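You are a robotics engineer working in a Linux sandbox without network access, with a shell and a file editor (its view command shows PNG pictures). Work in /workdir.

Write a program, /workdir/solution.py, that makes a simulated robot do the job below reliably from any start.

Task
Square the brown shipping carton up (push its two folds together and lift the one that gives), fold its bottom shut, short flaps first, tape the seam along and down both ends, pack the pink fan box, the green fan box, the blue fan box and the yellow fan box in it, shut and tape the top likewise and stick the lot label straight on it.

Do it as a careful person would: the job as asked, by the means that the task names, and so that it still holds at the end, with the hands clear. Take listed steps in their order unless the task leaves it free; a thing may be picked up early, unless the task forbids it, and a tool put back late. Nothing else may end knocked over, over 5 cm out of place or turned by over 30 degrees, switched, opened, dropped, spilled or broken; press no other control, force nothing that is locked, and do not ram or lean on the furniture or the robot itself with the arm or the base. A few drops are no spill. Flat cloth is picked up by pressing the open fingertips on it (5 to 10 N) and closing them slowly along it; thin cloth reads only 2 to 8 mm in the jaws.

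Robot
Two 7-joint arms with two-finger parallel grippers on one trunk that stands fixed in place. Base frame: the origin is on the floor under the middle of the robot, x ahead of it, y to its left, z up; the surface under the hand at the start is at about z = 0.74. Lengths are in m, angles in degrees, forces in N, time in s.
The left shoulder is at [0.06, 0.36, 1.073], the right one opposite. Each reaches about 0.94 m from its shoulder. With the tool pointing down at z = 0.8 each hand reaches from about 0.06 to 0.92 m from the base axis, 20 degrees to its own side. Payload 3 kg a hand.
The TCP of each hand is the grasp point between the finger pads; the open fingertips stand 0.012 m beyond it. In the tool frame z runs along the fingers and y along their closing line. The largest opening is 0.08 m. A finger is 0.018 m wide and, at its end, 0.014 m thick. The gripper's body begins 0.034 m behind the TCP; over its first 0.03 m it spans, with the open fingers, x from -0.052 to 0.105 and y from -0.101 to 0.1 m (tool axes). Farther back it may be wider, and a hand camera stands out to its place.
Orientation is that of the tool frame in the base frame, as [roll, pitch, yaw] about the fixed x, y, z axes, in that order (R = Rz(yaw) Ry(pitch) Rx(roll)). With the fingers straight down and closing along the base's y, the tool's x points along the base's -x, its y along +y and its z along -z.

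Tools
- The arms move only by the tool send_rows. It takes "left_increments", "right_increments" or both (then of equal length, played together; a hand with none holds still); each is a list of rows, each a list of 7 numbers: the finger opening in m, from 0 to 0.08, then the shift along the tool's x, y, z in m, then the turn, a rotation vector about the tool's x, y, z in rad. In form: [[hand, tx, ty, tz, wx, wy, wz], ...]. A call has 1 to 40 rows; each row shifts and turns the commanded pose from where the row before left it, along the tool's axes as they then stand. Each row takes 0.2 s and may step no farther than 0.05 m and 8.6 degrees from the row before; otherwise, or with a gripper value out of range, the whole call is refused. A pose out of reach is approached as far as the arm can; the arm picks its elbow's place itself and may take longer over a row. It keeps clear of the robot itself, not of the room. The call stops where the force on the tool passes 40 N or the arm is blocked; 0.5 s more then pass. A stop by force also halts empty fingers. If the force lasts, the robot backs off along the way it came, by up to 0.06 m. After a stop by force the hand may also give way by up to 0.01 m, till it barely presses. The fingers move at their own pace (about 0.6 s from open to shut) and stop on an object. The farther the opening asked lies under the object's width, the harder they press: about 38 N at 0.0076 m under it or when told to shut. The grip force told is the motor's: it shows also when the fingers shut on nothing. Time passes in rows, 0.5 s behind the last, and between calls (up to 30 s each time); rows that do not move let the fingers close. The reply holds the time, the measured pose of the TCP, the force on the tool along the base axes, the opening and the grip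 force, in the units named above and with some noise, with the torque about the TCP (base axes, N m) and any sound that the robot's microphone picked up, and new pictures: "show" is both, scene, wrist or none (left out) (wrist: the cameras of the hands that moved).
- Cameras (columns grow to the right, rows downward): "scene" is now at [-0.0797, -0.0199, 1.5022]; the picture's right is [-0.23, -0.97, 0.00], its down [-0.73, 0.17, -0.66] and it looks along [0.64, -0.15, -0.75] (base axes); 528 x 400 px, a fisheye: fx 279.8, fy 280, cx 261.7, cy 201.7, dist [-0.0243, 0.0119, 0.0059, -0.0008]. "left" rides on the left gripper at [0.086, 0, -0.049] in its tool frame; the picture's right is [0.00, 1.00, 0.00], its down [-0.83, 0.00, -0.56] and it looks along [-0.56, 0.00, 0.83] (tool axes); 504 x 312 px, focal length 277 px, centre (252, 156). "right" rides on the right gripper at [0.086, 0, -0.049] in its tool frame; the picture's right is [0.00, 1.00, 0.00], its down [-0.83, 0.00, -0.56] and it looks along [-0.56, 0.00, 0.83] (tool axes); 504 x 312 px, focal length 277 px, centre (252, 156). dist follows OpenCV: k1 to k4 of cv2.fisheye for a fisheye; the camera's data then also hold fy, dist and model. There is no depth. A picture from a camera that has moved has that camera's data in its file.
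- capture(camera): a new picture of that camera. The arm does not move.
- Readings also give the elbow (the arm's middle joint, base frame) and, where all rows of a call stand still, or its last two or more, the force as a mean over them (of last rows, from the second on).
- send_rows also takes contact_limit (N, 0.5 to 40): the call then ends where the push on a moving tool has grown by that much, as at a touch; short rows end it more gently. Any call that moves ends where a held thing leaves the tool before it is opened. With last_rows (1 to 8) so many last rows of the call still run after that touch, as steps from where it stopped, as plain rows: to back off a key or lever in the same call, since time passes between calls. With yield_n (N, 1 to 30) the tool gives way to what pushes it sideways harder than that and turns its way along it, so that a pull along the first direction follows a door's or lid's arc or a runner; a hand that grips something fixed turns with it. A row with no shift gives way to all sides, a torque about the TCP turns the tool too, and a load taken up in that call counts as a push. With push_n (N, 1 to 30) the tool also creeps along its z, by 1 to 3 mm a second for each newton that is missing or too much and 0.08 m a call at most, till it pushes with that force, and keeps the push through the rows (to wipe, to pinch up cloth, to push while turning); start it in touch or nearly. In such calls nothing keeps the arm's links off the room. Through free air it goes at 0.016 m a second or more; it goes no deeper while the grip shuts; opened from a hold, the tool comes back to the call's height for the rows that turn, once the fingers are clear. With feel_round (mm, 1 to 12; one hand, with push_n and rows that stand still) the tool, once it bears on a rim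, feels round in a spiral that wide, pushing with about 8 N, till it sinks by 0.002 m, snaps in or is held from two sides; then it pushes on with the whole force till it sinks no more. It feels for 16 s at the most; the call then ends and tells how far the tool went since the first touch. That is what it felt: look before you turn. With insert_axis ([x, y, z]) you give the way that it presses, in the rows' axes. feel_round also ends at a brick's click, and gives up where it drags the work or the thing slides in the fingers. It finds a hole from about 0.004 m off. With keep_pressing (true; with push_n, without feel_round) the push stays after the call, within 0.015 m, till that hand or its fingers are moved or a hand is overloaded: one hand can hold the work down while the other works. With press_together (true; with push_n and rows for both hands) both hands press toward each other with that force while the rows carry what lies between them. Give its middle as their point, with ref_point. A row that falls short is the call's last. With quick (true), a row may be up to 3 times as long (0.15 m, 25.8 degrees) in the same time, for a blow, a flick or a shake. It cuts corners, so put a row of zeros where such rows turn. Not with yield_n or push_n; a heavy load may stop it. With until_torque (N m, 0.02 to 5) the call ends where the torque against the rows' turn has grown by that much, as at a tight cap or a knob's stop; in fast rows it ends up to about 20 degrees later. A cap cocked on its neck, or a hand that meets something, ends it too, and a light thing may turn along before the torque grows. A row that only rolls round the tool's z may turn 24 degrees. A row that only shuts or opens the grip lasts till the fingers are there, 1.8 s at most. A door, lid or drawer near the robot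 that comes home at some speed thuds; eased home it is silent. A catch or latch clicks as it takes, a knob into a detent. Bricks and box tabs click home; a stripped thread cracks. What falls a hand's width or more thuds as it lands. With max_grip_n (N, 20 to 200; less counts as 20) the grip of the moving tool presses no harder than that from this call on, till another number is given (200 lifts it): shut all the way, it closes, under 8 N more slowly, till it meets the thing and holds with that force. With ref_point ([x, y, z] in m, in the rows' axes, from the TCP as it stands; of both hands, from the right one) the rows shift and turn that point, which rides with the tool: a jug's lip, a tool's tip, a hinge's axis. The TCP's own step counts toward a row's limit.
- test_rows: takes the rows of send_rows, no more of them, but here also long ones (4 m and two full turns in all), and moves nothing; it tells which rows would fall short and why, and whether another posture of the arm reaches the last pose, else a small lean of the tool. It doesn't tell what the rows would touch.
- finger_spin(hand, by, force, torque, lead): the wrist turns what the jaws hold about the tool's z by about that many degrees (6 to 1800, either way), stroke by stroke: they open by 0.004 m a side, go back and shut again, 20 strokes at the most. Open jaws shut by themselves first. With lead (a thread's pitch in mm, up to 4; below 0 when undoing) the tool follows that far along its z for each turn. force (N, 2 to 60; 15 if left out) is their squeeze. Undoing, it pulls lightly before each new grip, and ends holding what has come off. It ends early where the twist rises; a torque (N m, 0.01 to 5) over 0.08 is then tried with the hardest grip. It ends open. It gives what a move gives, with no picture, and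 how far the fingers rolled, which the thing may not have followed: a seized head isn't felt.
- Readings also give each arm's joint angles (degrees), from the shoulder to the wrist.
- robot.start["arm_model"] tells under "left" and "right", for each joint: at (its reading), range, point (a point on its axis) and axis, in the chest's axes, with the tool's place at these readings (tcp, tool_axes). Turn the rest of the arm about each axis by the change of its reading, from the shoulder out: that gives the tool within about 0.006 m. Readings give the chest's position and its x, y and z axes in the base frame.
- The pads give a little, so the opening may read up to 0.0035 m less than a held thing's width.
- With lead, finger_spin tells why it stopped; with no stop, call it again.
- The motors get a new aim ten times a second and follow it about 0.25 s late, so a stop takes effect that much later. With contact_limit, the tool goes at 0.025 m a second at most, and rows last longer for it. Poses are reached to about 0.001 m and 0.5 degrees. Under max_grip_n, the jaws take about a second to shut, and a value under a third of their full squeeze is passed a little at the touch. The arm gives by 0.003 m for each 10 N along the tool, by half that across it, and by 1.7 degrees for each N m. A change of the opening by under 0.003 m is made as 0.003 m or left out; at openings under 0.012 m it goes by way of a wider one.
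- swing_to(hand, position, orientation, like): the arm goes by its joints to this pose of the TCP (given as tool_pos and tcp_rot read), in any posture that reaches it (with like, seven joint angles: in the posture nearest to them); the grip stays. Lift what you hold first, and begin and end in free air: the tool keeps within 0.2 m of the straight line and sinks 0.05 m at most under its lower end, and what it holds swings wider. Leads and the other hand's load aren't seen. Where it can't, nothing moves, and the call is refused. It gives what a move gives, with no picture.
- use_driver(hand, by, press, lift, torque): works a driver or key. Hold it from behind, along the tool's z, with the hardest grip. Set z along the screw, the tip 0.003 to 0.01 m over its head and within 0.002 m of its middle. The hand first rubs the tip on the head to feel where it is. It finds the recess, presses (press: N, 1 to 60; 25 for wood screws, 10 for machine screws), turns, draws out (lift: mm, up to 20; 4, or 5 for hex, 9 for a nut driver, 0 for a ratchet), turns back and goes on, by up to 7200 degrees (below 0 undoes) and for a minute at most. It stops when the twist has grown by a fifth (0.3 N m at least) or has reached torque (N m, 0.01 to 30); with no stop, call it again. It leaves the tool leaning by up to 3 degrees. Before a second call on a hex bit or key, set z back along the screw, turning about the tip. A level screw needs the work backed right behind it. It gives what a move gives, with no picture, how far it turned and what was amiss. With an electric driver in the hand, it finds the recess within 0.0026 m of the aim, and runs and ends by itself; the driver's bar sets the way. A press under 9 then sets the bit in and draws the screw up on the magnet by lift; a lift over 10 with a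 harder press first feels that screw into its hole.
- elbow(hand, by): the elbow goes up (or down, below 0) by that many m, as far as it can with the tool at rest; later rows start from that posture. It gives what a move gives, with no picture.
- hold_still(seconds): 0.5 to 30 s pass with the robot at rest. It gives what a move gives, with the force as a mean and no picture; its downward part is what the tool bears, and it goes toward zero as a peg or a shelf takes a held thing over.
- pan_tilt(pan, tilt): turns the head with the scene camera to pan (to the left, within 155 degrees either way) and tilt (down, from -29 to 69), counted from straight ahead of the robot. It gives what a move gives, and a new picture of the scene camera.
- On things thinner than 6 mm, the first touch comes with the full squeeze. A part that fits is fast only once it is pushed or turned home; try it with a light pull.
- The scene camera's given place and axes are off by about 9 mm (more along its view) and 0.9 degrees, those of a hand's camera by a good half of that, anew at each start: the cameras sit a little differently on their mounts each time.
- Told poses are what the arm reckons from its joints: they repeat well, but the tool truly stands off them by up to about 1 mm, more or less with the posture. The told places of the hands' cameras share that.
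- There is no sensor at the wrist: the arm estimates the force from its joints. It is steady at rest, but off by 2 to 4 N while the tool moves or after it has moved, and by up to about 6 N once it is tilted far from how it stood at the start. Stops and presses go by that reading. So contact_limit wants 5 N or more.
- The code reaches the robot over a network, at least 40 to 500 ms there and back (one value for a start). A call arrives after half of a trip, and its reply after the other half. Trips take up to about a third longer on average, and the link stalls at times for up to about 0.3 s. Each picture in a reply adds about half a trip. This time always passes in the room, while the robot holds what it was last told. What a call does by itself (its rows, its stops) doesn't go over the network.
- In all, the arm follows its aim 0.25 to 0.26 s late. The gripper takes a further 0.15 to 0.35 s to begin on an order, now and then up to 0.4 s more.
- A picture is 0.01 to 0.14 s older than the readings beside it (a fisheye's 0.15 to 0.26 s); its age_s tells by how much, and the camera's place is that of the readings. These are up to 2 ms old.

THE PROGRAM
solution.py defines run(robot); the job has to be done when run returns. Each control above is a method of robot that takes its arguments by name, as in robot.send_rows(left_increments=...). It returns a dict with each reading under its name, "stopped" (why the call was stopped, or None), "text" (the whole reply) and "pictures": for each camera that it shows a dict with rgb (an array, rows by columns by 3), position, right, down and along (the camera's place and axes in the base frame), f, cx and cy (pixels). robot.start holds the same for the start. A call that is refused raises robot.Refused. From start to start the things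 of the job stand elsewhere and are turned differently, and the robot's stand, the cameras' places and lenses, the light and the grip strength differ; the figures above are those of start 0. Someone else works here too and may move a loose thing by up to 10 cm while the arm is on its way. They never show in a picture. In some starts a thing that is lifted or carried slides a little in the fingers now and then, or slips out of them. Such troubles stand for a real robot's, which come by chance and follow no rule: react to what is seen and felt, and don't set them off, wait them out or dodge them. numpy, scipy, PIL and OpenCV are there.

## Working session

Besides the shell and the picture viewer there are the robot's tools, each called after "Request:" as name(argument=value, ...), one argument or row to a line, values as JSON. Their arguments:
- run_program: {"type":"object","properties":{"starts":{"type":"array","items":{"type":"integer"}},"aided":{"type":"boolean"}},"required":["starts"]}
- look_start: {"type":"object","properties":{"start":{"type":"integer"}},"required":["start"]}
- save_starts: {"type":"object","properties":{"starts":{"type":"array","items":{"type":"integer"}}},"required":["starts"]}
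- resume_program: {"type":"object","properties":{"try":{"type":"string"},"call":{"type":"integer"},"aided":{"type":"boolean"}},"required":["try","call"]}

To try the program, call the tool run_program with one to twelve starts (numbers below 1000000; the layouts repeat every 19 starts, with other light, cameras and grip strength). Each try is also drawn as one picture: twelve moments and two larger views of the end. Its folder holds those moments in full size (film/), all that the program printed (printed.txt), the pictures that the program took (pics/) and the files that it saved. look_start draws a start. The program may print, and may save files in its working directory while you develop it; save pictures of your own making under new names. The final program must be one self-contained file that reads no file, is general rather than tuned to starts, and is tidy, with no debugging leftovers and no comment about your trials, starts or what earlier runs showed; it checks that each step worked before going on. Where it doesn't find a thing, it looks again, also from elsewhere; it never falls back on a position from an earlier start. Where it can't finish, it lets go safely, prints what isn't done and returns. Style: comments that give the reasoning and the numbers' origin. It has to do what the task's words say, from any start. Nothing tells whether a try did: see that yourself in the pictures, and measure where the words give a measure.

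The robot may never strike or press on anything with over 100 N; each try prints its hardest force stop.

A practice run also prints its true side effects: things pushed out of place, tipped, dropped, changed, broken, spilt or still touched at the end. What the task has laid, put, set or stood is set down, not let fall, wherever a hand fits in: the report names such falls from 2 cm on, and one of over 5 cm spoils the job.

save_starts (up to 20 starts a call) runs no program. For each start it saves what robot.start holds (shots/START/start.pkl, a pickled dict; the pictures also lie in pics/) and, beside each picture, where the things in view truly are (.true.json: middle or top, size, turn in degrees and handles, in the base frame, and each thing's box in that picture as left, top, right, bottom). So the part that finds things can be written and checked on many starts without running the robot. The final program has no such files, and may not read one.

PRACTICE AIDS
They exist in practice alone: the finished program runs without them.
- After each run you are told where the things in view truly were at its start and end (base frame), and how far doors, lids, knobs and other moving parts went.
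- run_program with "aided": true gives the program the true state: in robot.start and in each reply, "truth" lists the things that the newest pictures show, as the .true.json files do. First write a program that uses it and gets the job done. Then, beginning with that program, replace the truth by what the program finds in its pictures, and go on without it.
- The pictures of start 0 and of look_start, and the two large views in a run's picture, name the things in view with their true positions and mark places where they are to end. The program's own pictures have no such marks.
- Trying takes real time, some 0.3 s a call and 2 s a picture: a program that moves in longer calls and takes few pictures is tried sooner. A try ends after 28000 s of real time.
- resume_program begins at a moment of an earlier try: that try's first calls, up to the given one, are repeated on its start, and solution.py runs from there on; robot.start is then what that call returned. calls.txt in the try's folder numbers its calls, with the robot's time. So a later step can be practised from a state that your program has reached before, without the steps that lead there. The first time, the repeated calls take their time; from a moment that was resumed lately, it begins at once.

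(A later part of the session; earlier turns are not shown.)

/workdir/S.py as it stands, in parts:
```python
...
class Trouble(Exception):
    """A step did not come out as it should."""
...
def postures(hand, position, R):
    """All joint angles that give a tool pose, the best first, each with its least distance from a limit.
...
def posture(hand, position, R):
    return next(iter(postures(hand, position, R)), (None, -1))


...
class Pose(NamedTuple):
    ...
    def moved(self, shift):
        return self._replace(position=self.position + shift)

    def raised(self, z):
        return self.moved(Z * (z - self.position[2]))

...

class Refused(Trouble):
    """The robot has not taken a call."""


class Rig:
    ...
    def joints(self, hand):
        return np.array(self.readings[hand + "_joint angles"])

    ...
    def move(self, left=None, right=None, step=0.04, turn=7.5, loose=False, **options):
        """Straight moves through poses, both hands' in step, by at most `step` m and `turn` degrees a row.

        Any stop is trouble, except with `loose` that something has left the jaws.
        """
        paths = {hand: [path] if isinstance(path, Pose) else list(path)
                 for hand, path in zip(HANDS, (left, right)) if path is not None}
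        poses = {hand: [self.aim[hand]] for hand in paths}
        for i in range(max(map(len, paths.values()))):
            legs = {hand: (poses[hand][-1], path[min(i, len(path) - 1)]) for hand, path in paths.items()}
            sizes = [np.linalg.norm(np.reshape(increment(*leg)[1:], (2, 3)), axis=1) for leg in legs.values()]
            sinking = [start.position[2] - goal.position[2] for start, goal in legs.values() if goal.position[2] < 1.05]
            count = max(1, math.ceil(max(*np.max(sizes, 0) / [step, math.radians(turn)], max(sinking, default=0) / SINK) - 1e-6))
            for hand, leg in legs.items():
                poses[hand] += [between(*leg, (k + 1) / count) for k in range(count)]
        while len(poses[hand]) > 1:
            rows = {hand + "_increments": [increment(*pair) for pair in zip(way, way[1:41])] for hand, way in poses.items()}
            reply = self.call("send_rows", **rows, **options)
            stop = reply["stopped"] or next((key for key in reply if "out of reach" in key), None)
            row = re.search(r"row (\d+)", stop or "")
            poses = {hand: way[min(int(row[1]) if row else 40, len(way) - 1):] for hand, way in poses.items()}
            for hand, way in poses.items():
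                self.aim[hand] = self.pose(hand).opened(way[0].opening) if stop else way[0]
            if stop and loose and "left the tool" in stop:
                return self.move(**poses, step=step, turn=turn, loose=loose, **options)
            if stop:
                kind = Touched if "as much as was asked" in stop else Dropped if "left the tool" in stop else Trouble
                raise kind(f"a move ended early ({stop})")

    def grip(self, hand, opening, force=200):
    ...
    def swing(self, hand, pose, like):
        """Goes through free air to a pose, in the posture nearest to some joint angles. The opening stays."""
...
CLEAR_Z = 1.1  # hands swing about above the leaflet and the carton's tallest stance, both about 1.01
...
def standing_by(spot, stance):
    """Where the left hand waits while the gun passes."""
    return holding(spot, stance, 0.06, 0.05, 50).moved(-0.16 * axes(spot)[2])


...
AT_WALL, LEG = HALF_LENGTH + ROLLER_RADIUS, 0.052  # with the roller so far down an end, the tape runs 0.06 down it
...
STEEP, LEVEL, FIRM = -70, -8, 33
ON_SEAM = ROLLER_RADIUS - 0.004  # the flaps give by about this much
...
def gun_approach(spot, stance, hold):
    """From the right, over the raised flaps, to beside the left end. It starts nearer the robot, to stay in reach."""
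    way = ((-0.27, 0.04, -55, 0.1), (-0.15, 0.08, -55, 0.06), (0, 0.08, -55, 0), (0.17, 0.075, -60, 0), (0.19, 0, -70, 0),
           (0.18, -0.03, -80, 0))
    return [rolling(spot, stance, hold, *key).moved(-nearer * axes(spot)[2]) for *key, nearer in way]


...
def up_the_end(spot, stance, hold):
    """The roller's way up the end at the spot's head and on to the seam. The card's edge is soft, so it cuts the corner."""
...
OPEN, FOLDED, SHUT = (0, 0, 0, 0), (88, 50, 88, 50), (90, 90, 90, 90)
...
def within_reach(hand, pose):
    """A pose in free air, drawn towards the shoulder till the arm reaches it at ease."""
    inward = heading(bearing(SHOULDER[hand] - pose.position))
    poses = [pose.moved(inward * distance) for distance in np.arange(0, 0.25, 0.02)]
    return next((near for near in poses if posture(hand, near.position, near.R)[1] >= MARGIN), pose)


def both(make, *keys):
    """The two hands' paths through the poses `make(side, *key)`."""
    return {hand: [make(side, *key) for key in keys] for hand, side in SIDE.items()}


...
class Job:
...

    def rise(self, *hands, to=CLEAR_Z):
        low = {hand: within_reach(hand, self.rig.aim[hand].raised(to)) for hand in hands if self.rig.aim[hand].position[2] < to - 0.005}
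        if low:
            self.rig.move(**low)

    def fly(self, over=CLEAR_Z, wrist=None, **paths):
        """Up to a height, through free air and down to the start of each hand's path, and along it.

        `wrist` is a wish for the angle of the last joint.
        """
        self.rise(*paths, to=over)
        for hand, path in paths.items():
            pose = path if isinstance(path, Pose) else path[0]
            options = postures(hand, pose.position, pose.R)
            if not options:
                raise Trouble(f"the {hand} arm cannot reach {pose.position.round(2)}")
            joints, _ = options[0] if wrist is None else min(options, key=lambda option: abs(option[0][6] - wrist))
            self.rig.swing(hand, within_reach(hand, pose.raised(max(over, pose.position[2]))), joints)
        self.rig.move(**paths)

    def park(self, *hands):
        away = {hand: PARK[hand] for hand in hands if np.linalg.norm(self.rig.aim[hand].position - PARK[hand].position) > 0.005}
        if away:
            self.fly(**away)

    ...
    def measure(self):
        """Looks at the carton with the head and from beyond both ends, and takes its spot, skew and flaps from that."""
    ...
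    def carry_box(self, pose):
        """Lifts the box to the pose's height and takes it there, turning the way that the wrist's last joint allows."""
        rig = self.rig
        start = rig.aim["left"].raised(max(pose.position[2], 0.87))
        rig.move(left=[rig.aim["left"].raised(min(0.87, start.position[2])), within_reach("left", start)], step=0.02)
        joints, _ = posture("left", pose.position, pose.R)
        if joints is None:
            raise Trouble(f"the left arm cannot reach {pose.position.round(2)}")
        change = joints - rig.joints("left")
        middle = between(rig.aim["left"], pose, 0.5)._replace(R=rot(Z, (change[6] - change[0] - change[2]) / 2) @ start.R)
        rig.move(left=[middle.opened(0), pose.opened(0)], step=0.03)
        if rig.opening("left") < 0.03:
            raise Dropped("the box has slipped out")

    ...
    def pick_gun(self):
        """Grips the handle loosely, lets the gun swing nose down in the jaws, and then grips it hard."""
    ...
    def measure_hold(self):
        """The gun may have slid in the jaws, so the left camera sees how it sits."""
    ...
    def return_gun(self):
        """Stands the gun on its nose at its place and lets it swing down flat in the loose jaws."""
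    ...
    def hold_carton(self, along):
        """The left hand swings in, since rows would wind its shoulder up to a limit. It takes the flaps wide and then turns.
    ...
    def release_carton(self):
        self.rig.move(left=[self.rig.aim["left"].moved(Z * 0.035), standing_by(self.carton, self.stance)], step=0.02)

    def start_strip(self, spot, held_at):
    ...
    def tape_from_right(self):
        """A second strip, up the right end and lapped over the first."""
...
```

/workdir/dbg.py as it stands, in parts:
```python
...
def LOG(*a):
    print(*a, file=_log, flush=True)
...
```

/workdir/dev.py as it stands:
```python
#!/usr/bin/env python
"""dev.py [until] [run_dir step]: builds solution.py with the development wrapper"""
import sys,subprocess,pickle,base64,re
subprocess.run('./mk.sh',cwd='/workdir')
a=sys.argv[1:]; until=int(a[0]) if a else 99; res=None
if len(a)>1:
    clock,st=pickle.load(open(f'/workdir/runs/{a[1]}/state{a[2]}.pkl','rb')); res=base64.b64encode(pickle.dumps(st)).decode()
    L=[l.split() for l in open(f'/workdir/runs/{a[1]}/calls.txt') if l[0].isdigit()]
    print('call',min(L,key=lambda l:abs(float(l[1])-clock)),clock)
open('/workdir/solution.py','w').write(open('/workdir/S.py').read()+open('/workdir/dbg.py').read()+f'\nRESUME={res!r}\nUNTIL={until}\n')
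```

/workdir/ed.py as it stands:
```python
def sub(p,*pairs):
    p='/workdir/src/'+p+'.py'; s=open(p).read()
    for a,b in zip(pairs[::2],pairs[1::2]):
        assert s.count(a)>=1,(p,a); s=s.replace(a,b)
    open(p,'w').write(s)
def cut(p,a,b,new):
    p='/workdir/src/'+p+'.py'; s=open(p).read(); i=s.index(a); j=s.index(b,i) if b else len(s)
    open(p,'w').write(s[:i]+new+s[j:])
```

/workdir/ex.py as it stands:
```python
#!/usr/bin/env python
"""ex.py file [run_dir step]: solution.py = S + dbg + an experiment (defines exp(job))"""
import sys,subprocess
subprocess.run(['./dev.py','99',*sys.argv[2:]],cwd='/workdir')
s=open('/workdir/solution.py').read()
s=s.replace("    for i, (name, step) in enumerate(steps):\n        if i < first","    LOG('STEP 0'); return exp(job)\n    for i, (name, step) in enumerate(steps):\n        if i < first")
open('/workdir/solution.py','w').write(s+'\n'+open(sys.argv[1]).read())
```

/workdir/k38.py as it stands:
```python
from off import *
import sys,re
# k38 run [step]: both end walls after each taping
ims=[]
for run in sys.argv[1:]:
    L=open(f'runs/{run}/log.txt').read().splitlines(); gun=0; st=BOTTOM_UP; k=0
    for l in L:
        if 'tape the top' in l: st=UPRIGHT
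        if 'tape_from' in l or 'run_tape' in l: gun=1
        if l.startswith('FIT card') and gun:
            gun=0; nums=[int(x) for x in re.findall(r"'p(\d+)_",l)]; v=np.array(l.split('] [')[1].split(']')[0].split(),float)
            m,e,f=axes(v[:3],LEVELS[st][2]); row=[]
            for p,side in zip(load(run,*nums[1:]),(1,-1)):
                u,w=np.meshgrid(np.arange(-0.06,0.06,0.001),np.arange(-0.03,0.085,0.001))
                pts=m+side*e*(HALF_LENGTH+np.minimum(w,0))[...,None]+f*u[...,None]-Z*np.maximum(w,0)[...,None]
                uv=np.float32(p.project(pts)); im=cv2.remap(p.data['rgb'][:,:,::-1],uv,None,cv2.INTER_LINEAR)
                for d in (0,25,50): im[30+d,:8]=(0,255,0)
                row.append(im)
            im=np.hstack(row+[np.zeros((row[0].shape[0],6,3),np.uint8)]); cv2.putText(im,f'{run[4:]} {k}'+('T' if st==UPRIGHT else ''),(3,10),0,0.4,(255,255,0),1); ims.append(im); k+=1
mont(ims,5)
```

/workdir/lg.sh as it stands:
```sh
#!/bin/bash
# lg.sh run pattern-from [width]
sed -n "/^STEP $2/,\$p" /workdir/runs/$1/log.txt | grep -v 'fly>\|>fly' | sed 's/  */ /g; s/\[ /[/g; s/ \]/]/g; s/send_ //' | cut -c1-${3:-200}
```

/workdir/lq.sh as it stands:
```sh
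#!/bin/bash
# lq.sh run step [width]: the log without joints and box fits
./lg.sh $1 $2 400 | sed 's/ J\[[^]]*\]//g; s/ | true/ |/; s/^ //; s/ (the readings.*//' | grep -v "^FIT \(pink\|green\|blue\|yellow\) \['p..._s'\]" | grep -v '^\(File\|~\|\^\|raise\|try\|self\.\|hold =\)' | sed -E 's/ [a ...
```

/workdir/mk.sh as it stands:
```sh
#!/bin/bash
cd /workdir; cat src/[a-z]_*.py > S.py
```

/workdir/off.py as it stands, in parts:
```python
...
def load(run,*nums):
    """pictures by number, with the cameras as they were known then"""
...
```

Request:
resume_program(
  try="071_start1",
  call=157,
  aided=true,
)

```text
start 1: the program ran to its end; ended at 532 s after 62 calls; force stops 0; side effects: none; picture: runs/081_start1/film.png
truly, at the start (base frame, m): brown shipping carton middle [0.462, -0.144, 0.742], turned -88.0 degrees; pink fan box middle [0.398, 0.064, 0.759], turned 102.0 degrees; brown shipping carton inside top [0.417, -0.145, 0.828], turned -88.0 degrees; green fan box middle [0.539, 0.058, 0.759], turned -1.0 degrees; blue fan box middle [0.525, 0.198, 0.759], turned 21.0 degrees; yellow fan box middle [0.72, 0.128, 0.759], turned -143.0 degrees; lot label middle [0.678, -0.048, 0.815], turned -76.0 degrees; brown shipping carton back top flap middle [0.561, -0.31, 0.752], turned to 0.0 degrees (shut 90.0, open 0.0); brown shipping carton front top flap middle [0.555, -0.141, 0.742], turned to 0.0 degrees (shut 90.0, open 0.0); brown shipping carton left top flap middle [0.55, -0.106, 0.749], turned to 0.0 degrees (shut 90.0, open 0.0); label feeder middle [0.703, -0.042, 0.777], turned -76.0 degrees; leaflet middle [0.894, -0.254, 0.873], turned -88.0 degrees; brown shipping carton back wall middle [0.467, -0.313,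 0.752], turned to 178.0 degrees (shut 90.0, open 0.0); brown shipping carton left wall middle [0.461, -0.108, 0.749], turned to 2.0 degrees (shut 90.0, open 0.0); brown shipping carton back bottom flap middle [0.373, -0.316, 0.752], turned to 0.0 degrees (shut 90.0, open 0.0); brown shipping carton front bottom flap middle [0.368, -0.146, 0.742], turned to 0.0 degrees (shut 90.0, open 0.0)
truly, at the end (base frame, m): brown shipping carton middle [0.387, -0.138, 0.876], turned -106.0 degrees; pink fan box middle [0.422, 0.29, 0.759], turned -180.0 degrees; brown shipping carton inside top [0.471, -0.161, 0.921], turned -106.0 degrees; green fan box middle [0.599, 0.322, 0.759], turned 0.0 degrees; blue fan box middle [0.525, 0.198, 0.759], turned 21.0 degrees; yellow fan box middle [0.72, 0.128, 0.759], turned -143.0 degrees; lot label middle [0.678, -0.048, 0.815], turned -76.0 degrees; brown shipping carton right bottom flap middle [0.45, -0.24, 0.921], turned to 92.4 degrees (shut 90.0, open 0.0); brown shipping carton left bottom flap middle [0.49, -0.088, 0.922], turned to 91.6 degrees (shut 90.0, open 0.0); brown shipping carton right wall middle [0.438, -0.281, 0.876], turned to 88.0 degrees (shut 90.0, open 0.0); brown shipping carton left wall middle [0.503, -0.046, 0.876], turned to 88.0 degrees (shut 90.0, open 0.0); brown shipping carton back bottom flap middle [0.511, -0.178, 0.927], turned to 90.3 degrees (shut 90.0, open 0.0); brown shipping carton front bottom flap middle [0.429, -0.149, 0.927], turned to 90.3 degrees (shut 90.0, open 0.0); brown shipping carton back wall middle [0.553, -0.19, 0.876], turned to 92.0 degrees (shut 90.0, open 0.0); brown shipping carton right top flap middle [0.437, -0.281, 0.787], turned to -0.0 degrees (shut 90.0,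 open 0.0); brown shipping carton left top flap middle [0.503, -0.046, 0.787], turned to 0.0 degrees (shut 90.0, open 0.0)
truly, parts that move: brown shipping carton back top flap turns from 90 (shut) to 0 (open) degrees: 0 at the start, 0 to 0.8 on the way, 0.8 at the end; brown shipping carton front top flap turns from 90 (shut) to 0 (open) degrees: 0 at the start, 0 to 9.7 on the way, 2.7 at the end; brown shipping carton left top flap turns from 90 (shut) to 0 (open) degrees: 0 at the start, 0 to 0 on the way, 0 at the end; brown shipping carton back wall turns from 90 (shut) to 0 (open) degrees: 178 at the start, 92 to 178 on the way, 92 at the end; brown shipping carton left wall turns from 90 (shut) to 0 (open) degrees: 2 at the start, 2 to 88 on the way, 88 at the end; brown shipping carton back bottom flap turns from 90 (shut) to 0 (open) degrees: 0 at the start, 0 to 90.4 on the way, 90.3 at the end; brown shipping carton front bottom flap turns from 90 (shut) to 0 (open) degrees: 0 at the start, 0 to 90.3 on the way, 90.3 at the end; brown shipping carton right bottom flap turns from 90 (shut) to 0 (open) degrees: 92.3 at the start, 92.3 to 92.4 on the way, 92.4 at the end
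all steps done 531.0
```

```bash
cd /workdir && ./dev.py 6 071_start3 5
```

```text
call ['167', '414.9', 's', 'send_rows'] 414.9
```

Request:
resume_program(
  try="071_start3",
  call=167,
  aided=true,
)

```text
start 3: the program ran to its end; ended at 583 s after 66 calls; force stops 0; side effects: none; picture: runs/082_start3/film.png
truly, at the start (base frame, m): pink fan box middle [0.436, 0.089, 0.759], turned 3.0 degrees; brown shipping carton inside top [0.468, -0.108, 0.828], turned -93.0 degrees; green fan box middle [0.597, 0.103, 0.759], turned -99.0 degrees; blue fan box middle [0.509, 0.209, 0.759], turned 102.0 degrees; yellow fan box middle [0.648, 0.31, 0.759], turned 150.0 degrees; lot label middle [0.684, 0.078, 0.815], turned -84.0 degrees; brown shipping carton back wall middle [0.504, -0.28, 0.752], turned to 178.0 degrees (shut 90.0, open 0.0); brown shipping carton back top flap middle [0.598, -0.284, 0.752], turned to 0.0 degrees (shut 90.0, open 0.0); brown shipping carton front top flap middle [0.606, -0.115, 0.742], turned to 0.0 degrees (shut 90.0, open 0.0); brown shipping carton left top flap middle [0.604, -0.079, 0.749], turned to 0.0 degrees (shut 90.0, open 0.0); brown shipping carton left wall middle [0.514, -0.075, 0.749], turned to 2.0 degrees (shut 90.0, open 0.0); brown shipping carton back bottom flap middle [0.41, -0.275, 0.752], turned to 0.0 degrees (shut 90.0, open 0.0); brown shipping carton front bottom flap middle [0.418, -0.106, 0.742], turned to 0.0 degrees (shut 90.0, open 0.0); brown shipping carton left bottom flap middle [0.424, -0.071, 0.749], turned to 0.0 degrees (shut 90.0, open 0.0); label feeder middle [0.71, 0.081, 0.777], turned -84.0 degrees; leaflet middle [0.892, -0.296, 0.873], turned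 -87.0 degrees
truly, at the end (base frame, m): brown shipping carton middle [0.383, -0.181, 0.876], turned -101.0 degrees; pink fan box middle [0.391, 0.17, 0.759], turned 90.0 degrees; brown shipping carton inside top [0.468, -0.197, 0.921], turned -101.0 degrees; green fan box middle [0.615, 0.2, 0.759], turned -97.0 degrees; blue fan box middle [0.509, 0.209, 0.759], turned 102.0 degrees; yellow fan box middle [0.648, 0.31, 0.759], turned 150.0 degrees; brown shipping carton front bottom flap middle [0.425, -0.189, 0.927], turned to 90.5 degrees (shut 90.0, open 0.0); brown shipping carton right bottom flap middle [0.453, -0.274, 0.921], turned to 93.3 degrees (shut 90.0, open 0.0); brown shipping carton back bottom flap middle [0.511, -0.204, 0.927], turned to 90.5 degrees (shut 90.0, open 0.0); brown shipping carton front top flap middle [0.384, -0.181, 0.783], turned to 2.4 degrees (shut 90.0, open 0.0); brown shipping carton right wall middle [0.445, -0.316, 0.876], turned to 90.2 degrees (shut 90.0, open 0.0); brown shipping carton back wall middle [0.553, -0.212, 0.876], turned to 89.8 degrees (shut 90.0, open 0.0); brown shipping carton right top flap middle [0.445, -0.316, 0.787], turned to 0.0 degrees (shut 90.0, open 0.0); brown shipping carton back top flap middle [0.554, -0.212, 0.783], turned to -0.5 degrees (shut 90.0, open 0.0)
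truly, parts that move: brown shipping carton back wall turns from 90 (shut) to 0 (open) degrees: 178 at the start, 89.8 to 178 on the way, 89.8 at the end; brown shipping carton back top flap turns from 90 (shut) to 0 (open) degrees: 0 at the start, -0.5 to 1.3 on the way, -0.5 at the end; brown shipping carton front top flap turns from 90 (shut) to 0 (open) degrees: 0 at the start, 0 to 5.9 on the way, 2.4 at the end; brown shipping carton left top flap turns from 90 (shut) to 0 (open) degrees: 0 at the start, 0 to 0 on the way, -0 at the end; brown shipping carton left wall turns from 90 (shut) to 0 (open) degrees: 2 at the start, 2 to 90.1 on the way, 90.1 at the end; brown shipping carton back bottom flap turns from 90 (shut) to 0 (open) degrees: 0 at the start, 0 to 90.5 on the way, 90.5 at the end; brown shipping carton front bottom flap turns from 90 (shut) to 0 (open) degrees: 0 at the start, 0 to 90.5 on the way, 90.5 at the end; brown shipping carton left bottom flap turns from 90 (shut) to 0 (open) degrees: 0 at the start, 0 to 94.1 on the way, 94 at the end
Trying again because a move ended early (left hand out of reach, approached as far as the arm can).
Trying again because a move ended early (left hand out of reach, approached as far as the arm can).
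Trying again because a move ended early (left hand out of reach, approached as far as the arm can).
TROUBLE in 5 tape the bottom : a move ended early (left hand out of reach, approached as far as the arm can)
```

```bash
cd /workdir && ./lq.sh 081_start1 5 150 | grep "start_strip\|LETGO\|TRUEHOLD"; ./lq.sh 082_start3 5 150 | tail -n +8; python k38.py 081_start1 082_start3
```

```text
FIT gun ['p004_l'] [83.3955 -0.1253 0.0041] m0.61 n74 | [0.36, -0.298, 1.181] 87.0 89 TRUEHOLD 83.4 -0.1243 0.0038
424.8 start_strip:1812 R [0.518 0.001 1.148] F[2 1 -1] o0.022 
426.0 start_strip:1813 R [0.502 -0.056 1.148] F[1 2 -2] o0.023 
434.4 start_strip:1814 R [0.478 -0.142 1.199] F[0 -1 4] o0.022 rip, rip, rip, rip 
468.7 start_strip:1812 R [0.418 -0.324 1.147] F[1 1 -2] o0.022 
469.9 start_strip:1813 R [0.433 -0.267 1.146] F[-2 -5 -3] o0.023 
478.3 start_strip:1814 R [0.458 -0.18 1.2] F[0 -3 7] o0.023 rip, rip 
FIT gun ['p005_l'] [82.79 -0.1291 0.0051] m0.61 n75 | [0.361, -0.294, 1.179] 87.0 88 TRUEHOLD 83.2 -0.1285 0.0039
443.3 pick_gun:1752 R [0.668 -0.511 1.007] F[1 -1 -5] o0.022 
445.3 pick_gun:1753 R [0.668 -0.511 1.008] F[1 -1 -5] o0.022 G39 
446.9 tape:1855 R [0.668 -0.511 1.068] F[1 -2 -6] o0.022 
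450.9 measure_hold:1762 R [0.298 -0.564 1.202] F[1 -3 -7] o0.022 
456.0 measure_hold:1765 L [0.399 -0.169 1.347] F[2 1 -1] o0.080 R [0.362 -0.382 1.273] F[-1 -3 -6] o0.022 
459.4 measure_hold:1767 L [0.506 -0.012 1.146] F[2 2 -1] o0.080 R [0.299 -0.564 1.202] F[0 -2 -7] o0.022 
FIT gun ['p004_l'] [82.6869 -0.1256 0.0049] m0.62 n76 | [0.362, -0.296, 1.18] 86.0 88 TRUEHOLD 83.1 -0.1249 0.0048
471.6 tape_from_left:1820 R [0.509 -0.036 1.168] F[0 0 -6] o0.022 
481.4 hold_carton:1803 L [0.457 -0.274 0.943] F[2 0 20] o0.080 
483.0 start_strip:1812 R [0.51 -0.031 1.147] F[0 -1 -5] o0.022 
484.4 start_strip:1813 R [0.498 -0.088 1.147] F[0 5 -7] o0.022 rip 
493.0 start_strip:1814 R [0.48 -0.177 1.198] F[0 0 3] o0.022 rip, rip, rip, rip 
496.4 release_carton:1806 L [0.323 -0.118 1.004] F[1 2 1] o0.080 rip 
505.2 tape_from_left:1824 R [0.426 -0.455 1.088] F[-4 -2 -2] o0.023 rip, rip, rip, rip, rip, rip, rip 
510.2 tape_from_left:1824 R [0.405 -0.569 0.988] F[-3 -1 -1] o0.023 rip, rip, rip, rip 
520.2 hold_carton:1803 L [0.475 -0.18 0.944] F[2 4 22] o0.080 
524.5 tape_from_left:1827 R [0.399 -0.592 0.99] F[-4 -3 -6] o0.022 
529.9 tape_from_left:1828 R [0.402 -0.584 0.958] F[-2 -10 -6] o0.023 rip, rip, rip 
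532.7 tape_from_left:1829 R [0.389 -0.65 0.969] F[-1 -1 -9] o0.023 
535.4 tape_from_left:1830 R [0.389 -0.646 1.141] F[-2 -3 -7] o0.023 snap 
538.5 release_carton:1806 L [0.323 -0.118 1.005] F[1 2 1] o0.080 
540.6 measure_hold:1762 R [0.302 -0.569 1.206] F[0 -1 -8] o0.023 
LETGO <run_path>.Trouble: a move ended early (left hand out of reach, approached as far as the arm can) ['tape:1863', 'measure_hold:1763', 'fly:1327']
542.9 let_go:1349 L [0.322 -0.117 1.01] F[1 2 1] o0.080 SHORT left hand out of reach, approached as far as the arm can row 1 (row 1: joint 1 at its en
544.0 release_carton:1806 L [0.322 -0.118 1.018] F[0 2 0] o0.080 SHORT left hand out of reach, approached as far as the arm can row 1 (row 1: joint 1,
551.9 return_gun:1778 R [0.665 -0.517 1.049] F[0 -1 -5] o0.022 
554.5 return_gun:1780 R [0.665 -0.517 1.015] F[1 -1 -5] o0.022 
556.4 return_gun:1781 R [0.665 -0.517 1.015] F[1 0 -6] o0.022 G20 
563.8 return_gun:1782 R [0.483 -0.621 0.777] F[0 -2 4] o0.022 
567.6 return_gun:1783 R [0.483 -0.621 0.778] F[0 0 -2] o0.050 G0 
570.3 rise:1320 R [0.479 -0.62 1.1] F[0 0 -2] o0.050 
LETGO <run_path>.Trouble: a move ended early (left hand out of reach, approached as far as the arm can) ['measure:1422', 'fly:1327', 'rise:1320']
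576.1 let_go:1349 L [0.323 -0.12 1.021] F[1 2 1] o0.080 SHORT left hand out of reach, approached as far as the arm can row 1 (row 1: joint 1, 7 at its
LETGO <run_path>.Trouble: a move ended early (left hand out of reach, approached as far as the arm can) ['measure:1422', 'fly:1327', 'rise:1320']
579.2 let_go:1349 L [0.324 -0.122 1.024] F[1 3 1] o0.080 SHORT left hand out of reach, approached as far as the arm can row 1 (row 1: joint 1, 7 at it
LETGO <run_path>.Trouble: a move ended early (left hand out of reach, approached as far as the arm can) ['measure:1422', 'fly:1327', 'rise:1320']
582.2 let_go:1349 L [0.326 -0.123 1.028] F[1 3 1] o0.080 SHORT left hand out of reach, approached as far as the arm can row 1 (row 1: joint 1, 7 at it
TROUBLE a move ended early (left hand out of reach, approached as far as the arm can)
```

View /workdir/v/a.png

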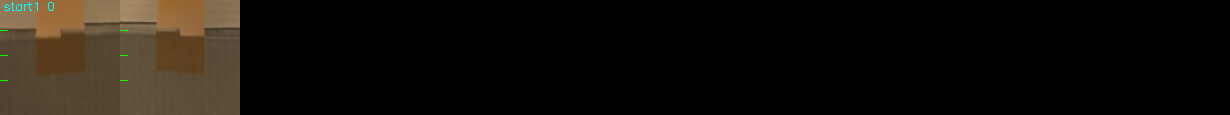

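```bash
cd /workdir && grep " L \[" runs/082_start3/log.txt | sed 's/  */ /g; s/\[ /[/g' | cut -c1-260 | sed -n 3,22p
```

```text
 456.0 send_ tape>measure_hold:1765 L [0.399 -0.169 1.347] F[2 1 -1] o0.080 J[60 9 -10 70 18 88 -52] R [0.362 -0.382 1.273] F[-1 -3 -6] o0.022 J[-32 -36 4 125 32 111 -24] 
 459.4 send_ tape>measure_hold:1767 L [0.506 -0.012 1.146] F[2 2 -1] o0.080 J[52 1 -14 107 8 68 -66] R [0.299 -0.564 1.202] F[0 -2 -7] o0.022 J[-40 -28 -12 127 18 107 -39] 
 463.3 swing tape>fly:1334 L [0.322 -0.118 1.1 ] F[1 3 2] o0.080 J[14 -20 50 145 25 10 -186] 
 465.9 send_ tape>fly:1335 L [0.323 -0.118 1.004] F[1 2 0] o0.080 J[-19 -10 83 150 10 -7 -173] 
 475.4 swing hold_carton>fly:1334 L [0.456 -0.271 1.019] F[0 2 0] o0.080 J[72 26 -15 108 1 8 -171] 
 476.4 send_ hold_carton>fly:1335 L [0.456 -0.271 1.019] F[0 2 0] o0.080 J[72 26 -15 108 1 7 -171] 
 481.4 send_ start_strip>hold_carton:1803 L [0.457 -0.274 0.943] F[2 0 20] o0.080 J[84 37 -28 108 5 0 -160] 
 496.4 send_ start_strip>release_carton:1806 L [0.323 -0.118 1.004] F[1 2 1] o0.080 J[161 10 -99 150 -1 -8 -164] rip 
 514.2 swing hold_carton>fly:1334 L [0.474 -0.178 1.019] F[1 4 0] o0.080 J[56 15 -4 124 -1 1 -177] 
 515.2 send_ hold_carton>fly:1335 L [0.474 -0.177 1.019] F[0 3 0] o0.080 J[56 15 -4 124 -1 1 -177] 
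 520.2 send_ tape_from_left>hold_carton:1803 L [0.475 -0.18 0.944] F[2 4 22] o0.080 J[76 27 -24 123 4 -8 -167] 
 538.5 send_ tape_from_left>release_carton:1806 L [0.323 -0.118 1.005] F[1 2 1] o0.080 J[162 10 -100 150 1 -7 -166] 
 541.8 send_ fly>rise:1320 L [0.323 -0.118 1.008] F[1 3 1] o0.080 J[164 10 -98 149 16 -6 -179] SHORT left hand out of reach, approached as far as the arm can row 1 (row 1: joint 1 at its end (1 is at the shoulder); short by 0.03 m and 0.0 degrees)
 542.9 send_ attempt>let_go:1349 L [0.322 -0.117 1.01 ] F[1 2 1] o0.080 J[164 11 -95 148 33 -6 -192] SHORT left hand out of reach, approached as far as the arm can row 1 (row 1: joint 1 at its end (1 is at the shoulder); short by 0.007 m and 0.0 degrees)
 544.0 send_ withdraw_gun>release_carton:1806 L [0.322 -0.118 1.018] F[0 2 0] o0.080 J[164 15 -93 144 54 -2 -209] SHORT left hand out of reach, approached as far as the arm can row 1 (row 1: joint 1, 7 at its end (1 is at the shoulder); short by 0.01 m and 0.0
 571.3 send_ fly>rise:1320 L [0.322 -0.119 1.019] F[2 3 1] o0.080 J[164 15 -93 144 54 -1 -209] SHORT left hand out of reach, approached as far as the arm can row 1 (row 1: joint 1, 7 at its end (1 is at the shoulder); short by 0.026 m and 0.0 degrees)
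 575.2 send_ fly>rise:1320 L [0.323 -0.12 1.021] F[1 2 1] o0.080 J[164 15 -93 144 54 -1 -209] SHORT left hand out of reach, approached as far as the arm can row 1 (row 1: joint 1, 7 at its end (1 is at the shoulder); short by 0.026 m and 0.0 degrees)
 576.1 send_ attempt>let_go:1349 L [0.323 -0.12 1.021] F[1 2 1] o0.080 J[164 15 -93 144 54 -1 -209] SHORT left hand out of reach, approached as far as the arm can row 1 (row 1: joint 1, 7 at its end (1 is at the shoulder); short by 0.009 m and 0.0 degrees)
 577.2 send_ fly>rise:1320 L [0.324 -0.12 1.023] F[0 3 0] o0.080 J[164 16 -93 144 54 0 -208] SHORT left hand out of reach, approached as far as the arm can row 1 (row 1: joint 1, 7 at its end (1 is at the shoulder); short by 0.038 m and 0.0 degrees)
 578.2 send_ fly>rise:1320 L [0.324 -0.122 1.024] F[1 3 1] o0.080 J[164 17 -93 144 53 1 -208] SHORT left hand out of reach, approached as far as the arm can row 1 (row 1: joint 1, 7 at its end (1 is at the shoulder); short by 0.037 m and 0.0 degrees)
```

```bash
cd /workdir && cat > p4.py <<'EOF'
from ed import *
sub('c_rig','''class Refused(Trouble):''','''class FellShort(Trouble):
    """An arm has come to the end of its reach or of a joint."""


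class Refused(Trouble):''',
'''                kind = Touched if "as much as was asked" in stop else Dropped if "left the tool" in stop else Trouble
                raise kind(f"a move ended early ({stop})")
''','''                kinds = {"as much as was asked": Touched, "left the tool": Dropped, "out of reach": FellShort}
                raise next((kinds[words] for words in kinds if words in stop), Trouble)(f"a move ended early ({stop})")
''')
cut('g_job','    def rise(','    def fly(','''    def glide(self, step=0.04, **poses):
        """Straight through free air; an arm that winds itself up to a joint's end on the way swings the rest."""
        try:
            self.rig.move(**poses, step=step)
        except FellShort:
            for hand, pose in poses.items():
                self.rig.swing(hand, pose, joints_for(hand, pose))

    def rise(self, *hands, to=CLEAR_Z):
        low = {hand: within_reach(hand, self.rig.aim[hand].raised(to)) for hand in hands if self.rig.aim[hand].position[2] < to - 0.005}
        if low:
            self.glide(**low)

''')
cut('g_job','    def fly(','    def park(','''    def fly(self, over=CLEAR_Z, wrist=None, **paths):
        """Up to a height, through free air and down to the start of each hand's path, and along it."""
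        self.rise(*paths, to=over)
        for hand, path in paths.items():
            pose = path if isinstance(path, Pose) else path[0]
            self.rig.swing(hand, within_reach(hand, pose.raised(max(over, pose.position[2]))), joints_for(hand, pose, wrist))
        self.rig.move(**paths)

''')
sub('g_job','''def both(make''','''def joints_for(hand, pose, wrist=None):
    """The best posture for a pose, or the one whose last joint is nearest to an angle."""
    options = [joints for joints, _ in postures(hand, pose.position, pose.R)]
    if not options:
        raise Trouble(f"the {hand} arm cannot reach {pose.position.round(2)}")
    return options[0] if wrist is None else min(options, key=lambda joints: abs(joints[6] - wrist))


def both(make''',
'''        joints, _ = posture("left", pose.position, pose.R)
        if joints is None:
            raise Trouble(f"the left arm cannot reach {pose.position.round(2)}")
        change = joints - rig.joints("left")
''','''        change = joints_for("left", pose) - rig.joints("left")
''',
'''        self.rig.move(left=[self.rig.aim["left"].moved(Z * 0.035), standing_by(self.carton, self.stance)], step=0.02)
''','''        self.rig.move(left=self.rig.aim["left"].moved(Z * 0.035), step=0.02)
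        self.glide(left=standing_by(self.carton, self.stance), step=0.02)
''')
EOF
python p4.py
cat > x6.py <<'EOF'
def exp(job):
    rig=job.rig; job.pick_gun()
    rig.move(right=rig.aim["right"].moved(Z * 0.06), step=0.015)
    job.measure_hold(); job.fly(left=standing_by(job.carton, job.stance), wrist=-175)
    def sweep(spot):
        gun=partial(rolling,spot,job.stance,job.hold)
        rig.move(right=gun(0.17,-0.05,-83),step=0.008)
        for depth,al in ((0.05,11),(0.047,15)):
          for push in (6,8,10,12,14,17):
            LOG('TRY',depth,al,push)
            rig.move(right=gun(AT_WALL,-depth,-90+al-0.69*push,0,push),step=0.004)
            if rig.readings.get('heard') and 'rip' in rig.readings['text']: break
          else: continue
          break
        rig.move(right=up_the_end(spot,job.stance,job.hold)[2:],step=0.004); job.release_carton()
    gun = partial(rolling, job.carton, job.stance, job.hold)
    rig.move(right=gun_approach(job.carton, job.stance, job.hold), step=0.03)
    job.hold_carton(-0.075); sweep(job.carton)
    way = np.linspace((0.085, STEEP), (-0.114, -55), 10)[1:]
    rig.move(right=[gun(along, ON_SEAM, pitch, 90, 5.8) for along, pitch in way], step=0.008)
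    rig.move(right=gun(-0.17, 0.08, -55), step=0.008); job.flaps=SHUT
    job.start_strip=lambda spot,at:(job.hold_carton(at),sweep(spot))
    job.tape_from_right(); job.measure_hold(); job.return_gun(); job.measure()
EOF
./ex.py x6.py 071_start1 5
```

```text
call ['157', '359.2', 's', 'send_rows'] 359.2
```

Request:
resume_program(
  try="071_start1",
  call=157,
  aided=true,
)

```text
start 1: the program ran to its end; ended at 541 s after 68 calls; force stops 0; side effects: none; picture: runs/083_start1/film.png
truly, at the start (base frame, m): brown shipping carton middle [0.462, -0.144, 0.742], turned -88.0 degrees; pink fan box middle [0.398, 0.064, 0.759], turned 102.0 degrees; brown shipping carton inside top [0.417, -0.145, 0.828], turned -88.0 degrees; green fan box middle [0.539, 0.058, 0.759], turned -1.0 degrees; blue fan box middle [0.525, 0.198, 0.759], turned 21.0 degrees; yellow fan box middle [0.72, 0.128, 0.759], turned -143.0 degrees; lot label middle [0.678, -0.048, 0.815], turned -76.0 degrees; brown shipping carton back top flap middle [0.561, -0.31, 0.752], turned to 0.0 degrees (shut 90.0, open 0.0); brown shipping carton front top flap middle [0.555, -0.141, 0.742], turned to 0.0 degrees (shut 90.0, open 0.0); brown shipping carton left top flap middle [0.55, -0.106, 0.749], turned to 0.0 degrees (shut 90.0, open 0.0); label feeder middle [0.703, -0.042, 0.777], turned -76.0 degrees; leaflet middle [0.894, -0.254, 0.873], turned -88.0 degrees; brown shipping carton back wall middle [0.467, -0.313, 0.752], turned to 178.0 degrees (shut 90.0, open 0.0); brown shipping carton left wall middle [0.461, -0.108, 0.749], turned to 2.0 degrees (shut 90.0, open 0.0); brown shipping carton back bottom flap middle [0.373, -0.316, 0.752], turned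 to 0.0 degrees (shut 90.0, open 0.0); brown shipping carton front bottom flap middle [0.368, -0.146, 0.742], turned to 0.0 degrees (shut 90.0, open 0.0)
truly, at the end (base frame, m): brown shipping carton middle [0.386, -0.137, 0.876], turned -106.0 degrees; pink fan box middle [0.422, 0.29, 0.759], turned -180.0 degrees; brown shipping carton inside top [0.469, -0.161, 0.921], turned -106.0 degrees; green fan box middle [0.599, 0.322, 0.759], turned 0.0 degrees; blue fan box middle [0.525, 0.198, 0.759], turned 21.0 degrees; yellow fan box middle [0.72, 0.128, 0.759], turned -143.0 degrees; lot label middle [0.678, -0.048, 0.815], turned -76.0 degrees; brown shipping carton right bottom flap middle [0.449, -0.24, 0.921], turned to 92.3 degrees (shut 90.0, open 0.0); brown shipping carton left bottom flap middle [0.488, -0.087, 0.922], turned to 91.6 degrees (shut 90.0, open 0.0); brown shipping carton right wall middle [0.436, -0.281, 0.876], turned to 87.9 degrees (shut 90.0, open 0.0); brown shipping carton left wall middle [0.501, -0.046, 0.876], turned to 87.9 degrees (shut 90.0, open 0.0); brown shipping carton back bottom flap middle [0.51, -0.178, 0.927], turned to 90.3 degrees (shut 90.0, open 0.0); brown shipping carton front bottom flap middle [0.427, -0.149, 0.927], turned to 90.3 degrees (shut 90.0, open 0.0); brown shipping carton back wall middle [0.551, -0.19, 0.876], turned to 92.1 degrees (shut 90.0, open 0.0); brown shipping carton right top flap middle [0.436, -0.281, 0.787], turned to -0.0 degrees (shut 90.0, open 0.0); brown shipping carton left top flap middle [0.501, -0.046, 0.787], turned to 0.0 degrees (shut 90.0, open 0.0)
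truly, parts that move: brown shipping carton back top flap turns from 90 (shut) to 0 (open) degrees: 0 at the start, 0 to 0.3 on the way, 0.3 at the end; brown shipping carton front top flap turns from 90 (shut) to 0 (open) degrees: 0 at the start, 0 to 8.6 on the way, 2.5 at the end; brown shipping carton left top flap turns from 90 (shut) to 0 (open) degrees: 0 at the start, 0 to 0 on the way, 0 at the end; brown shipping carton back wall turns from 90 (shut) to 0 (open) degrees: 178 at the start, 92.1 to 178 on the way, 92.1 at the end; brown shipping carton left wall turns from 90 (shut) to 0 (open) degrees: 2 at the start, 2 to 87.9 on the way, 87.9 at the end; brown shipping carton back bottom flap turns from 90 (shut) to 0 (open) degrees: 0 at the start, 0 to 90.4 on the way, 90.3 at the end; brown shipping carton front bottom flap turns from 90 (shut) to 0 (open) degrees: 0 at the start, 0 to 90.3 on the way, 90.3 at the end; brown shipping carton right bottom flap turns from 90 (shut) to 0 (open) degrees: 92.3 at the start, 92.3 to 92.3 on the way, 92.3 at the end
```

```bash
cd /workdir && ./lq.sh 083_start1 0 150 | grep "TRY\|sweep\|LETGO\|TRUEHOLD" | paste -sd' ' | sed 's/TRY/\nTRY/g'; python k38.py 083_start1
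```

```text
FIT gun ['p004_l'] [83.6327 -0.1256 0.004] m0.59 n70 | [0.36, -0.297, 1.179] 87.0 89 TRUEHOLD 84.1 -0.1252 0.0032 424.5 sweep:2094 R [0.518 0.001 1.149] F[0 1 -1] o0.022  
TRY 0.05 11 6 427.9 sweep:2098 R [0.505 -0.048 1.15] F[1 3 -3] o0.022  
TRY 0.05 11 8 428.7 sweep:2098 R [0.505 -0.047 1.15] F[1 4 -3] o0.023  
TRY 0.05 11 10 429.5 sweep:2098 R [0.505 -0.047 1.152] F[0 4 -3] o0.023  
TRY 0.05 11 12 430.3 sweep:2098 R [0.505 -0.047 1.152] F[3 3 -2] o0.023 rip  438.9 sweep:2102 R [0.479 -0.142 1.199] F[1 2 6] o0.023 rip, rip, rip  473.8 sweep:2094 R [0.418 -0.324 1.149] F[0 0 -1] o0.022  
TRY 0.05 11 6 477.4 sweep:2098 R [0.432 -0.274 1.149] F[-1 -5 -3] o0.023  
TRY 0.05 11 8 478.1 sweep:2098 R [0.432 -0.274 1.149] F[0 -6 -2] o0.023 rip  486.8 sweep:2102 R [0.457 -0.18 1.2] F[0 -2 6] o0.023 rip, rip  FIT gun ['p005_l'] [82.8427 -0.1293 0.0052] m0.61 n71 | [0.361, -0.294, 1.178] 87.0 88 TRUEHOLD 83.3 -0.1287 0.0036
```

View /workdir/v/a.png

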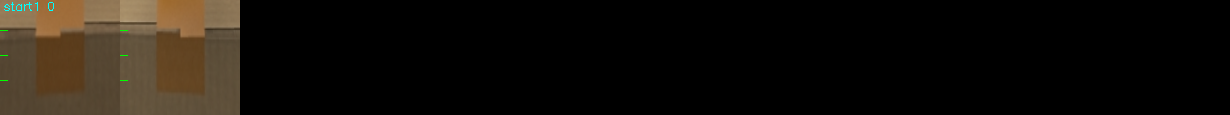

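```bash
cd /workdir && grep -n "heard\|rip" runs/083_start1/calls.txt | head -5; python - <<'EOF'
import pickle
d=pickle.load(open('/workdir/shots/0/start.pkl','rb')); print([k for k in d])
EOF
```

```text
['stopped', 'text', 'clock', 'left_tool_pos', 'left_tcp_rot', 'left_contact_force', 'left_wrist_torque', 'left_opening', 'left_finger_force', 'left_joint angles', 'left_elbow', 'right_tool_pos', 'right_tcp_rot', 'right_contact_force', 'right_wrist_torque', 'right_opening', 'right_finger_force', 'right_joint angles', 'right_elbow', 'chest position', 'chest axes', 'head pan, tilt', 'pictures', 'arm_model']
```

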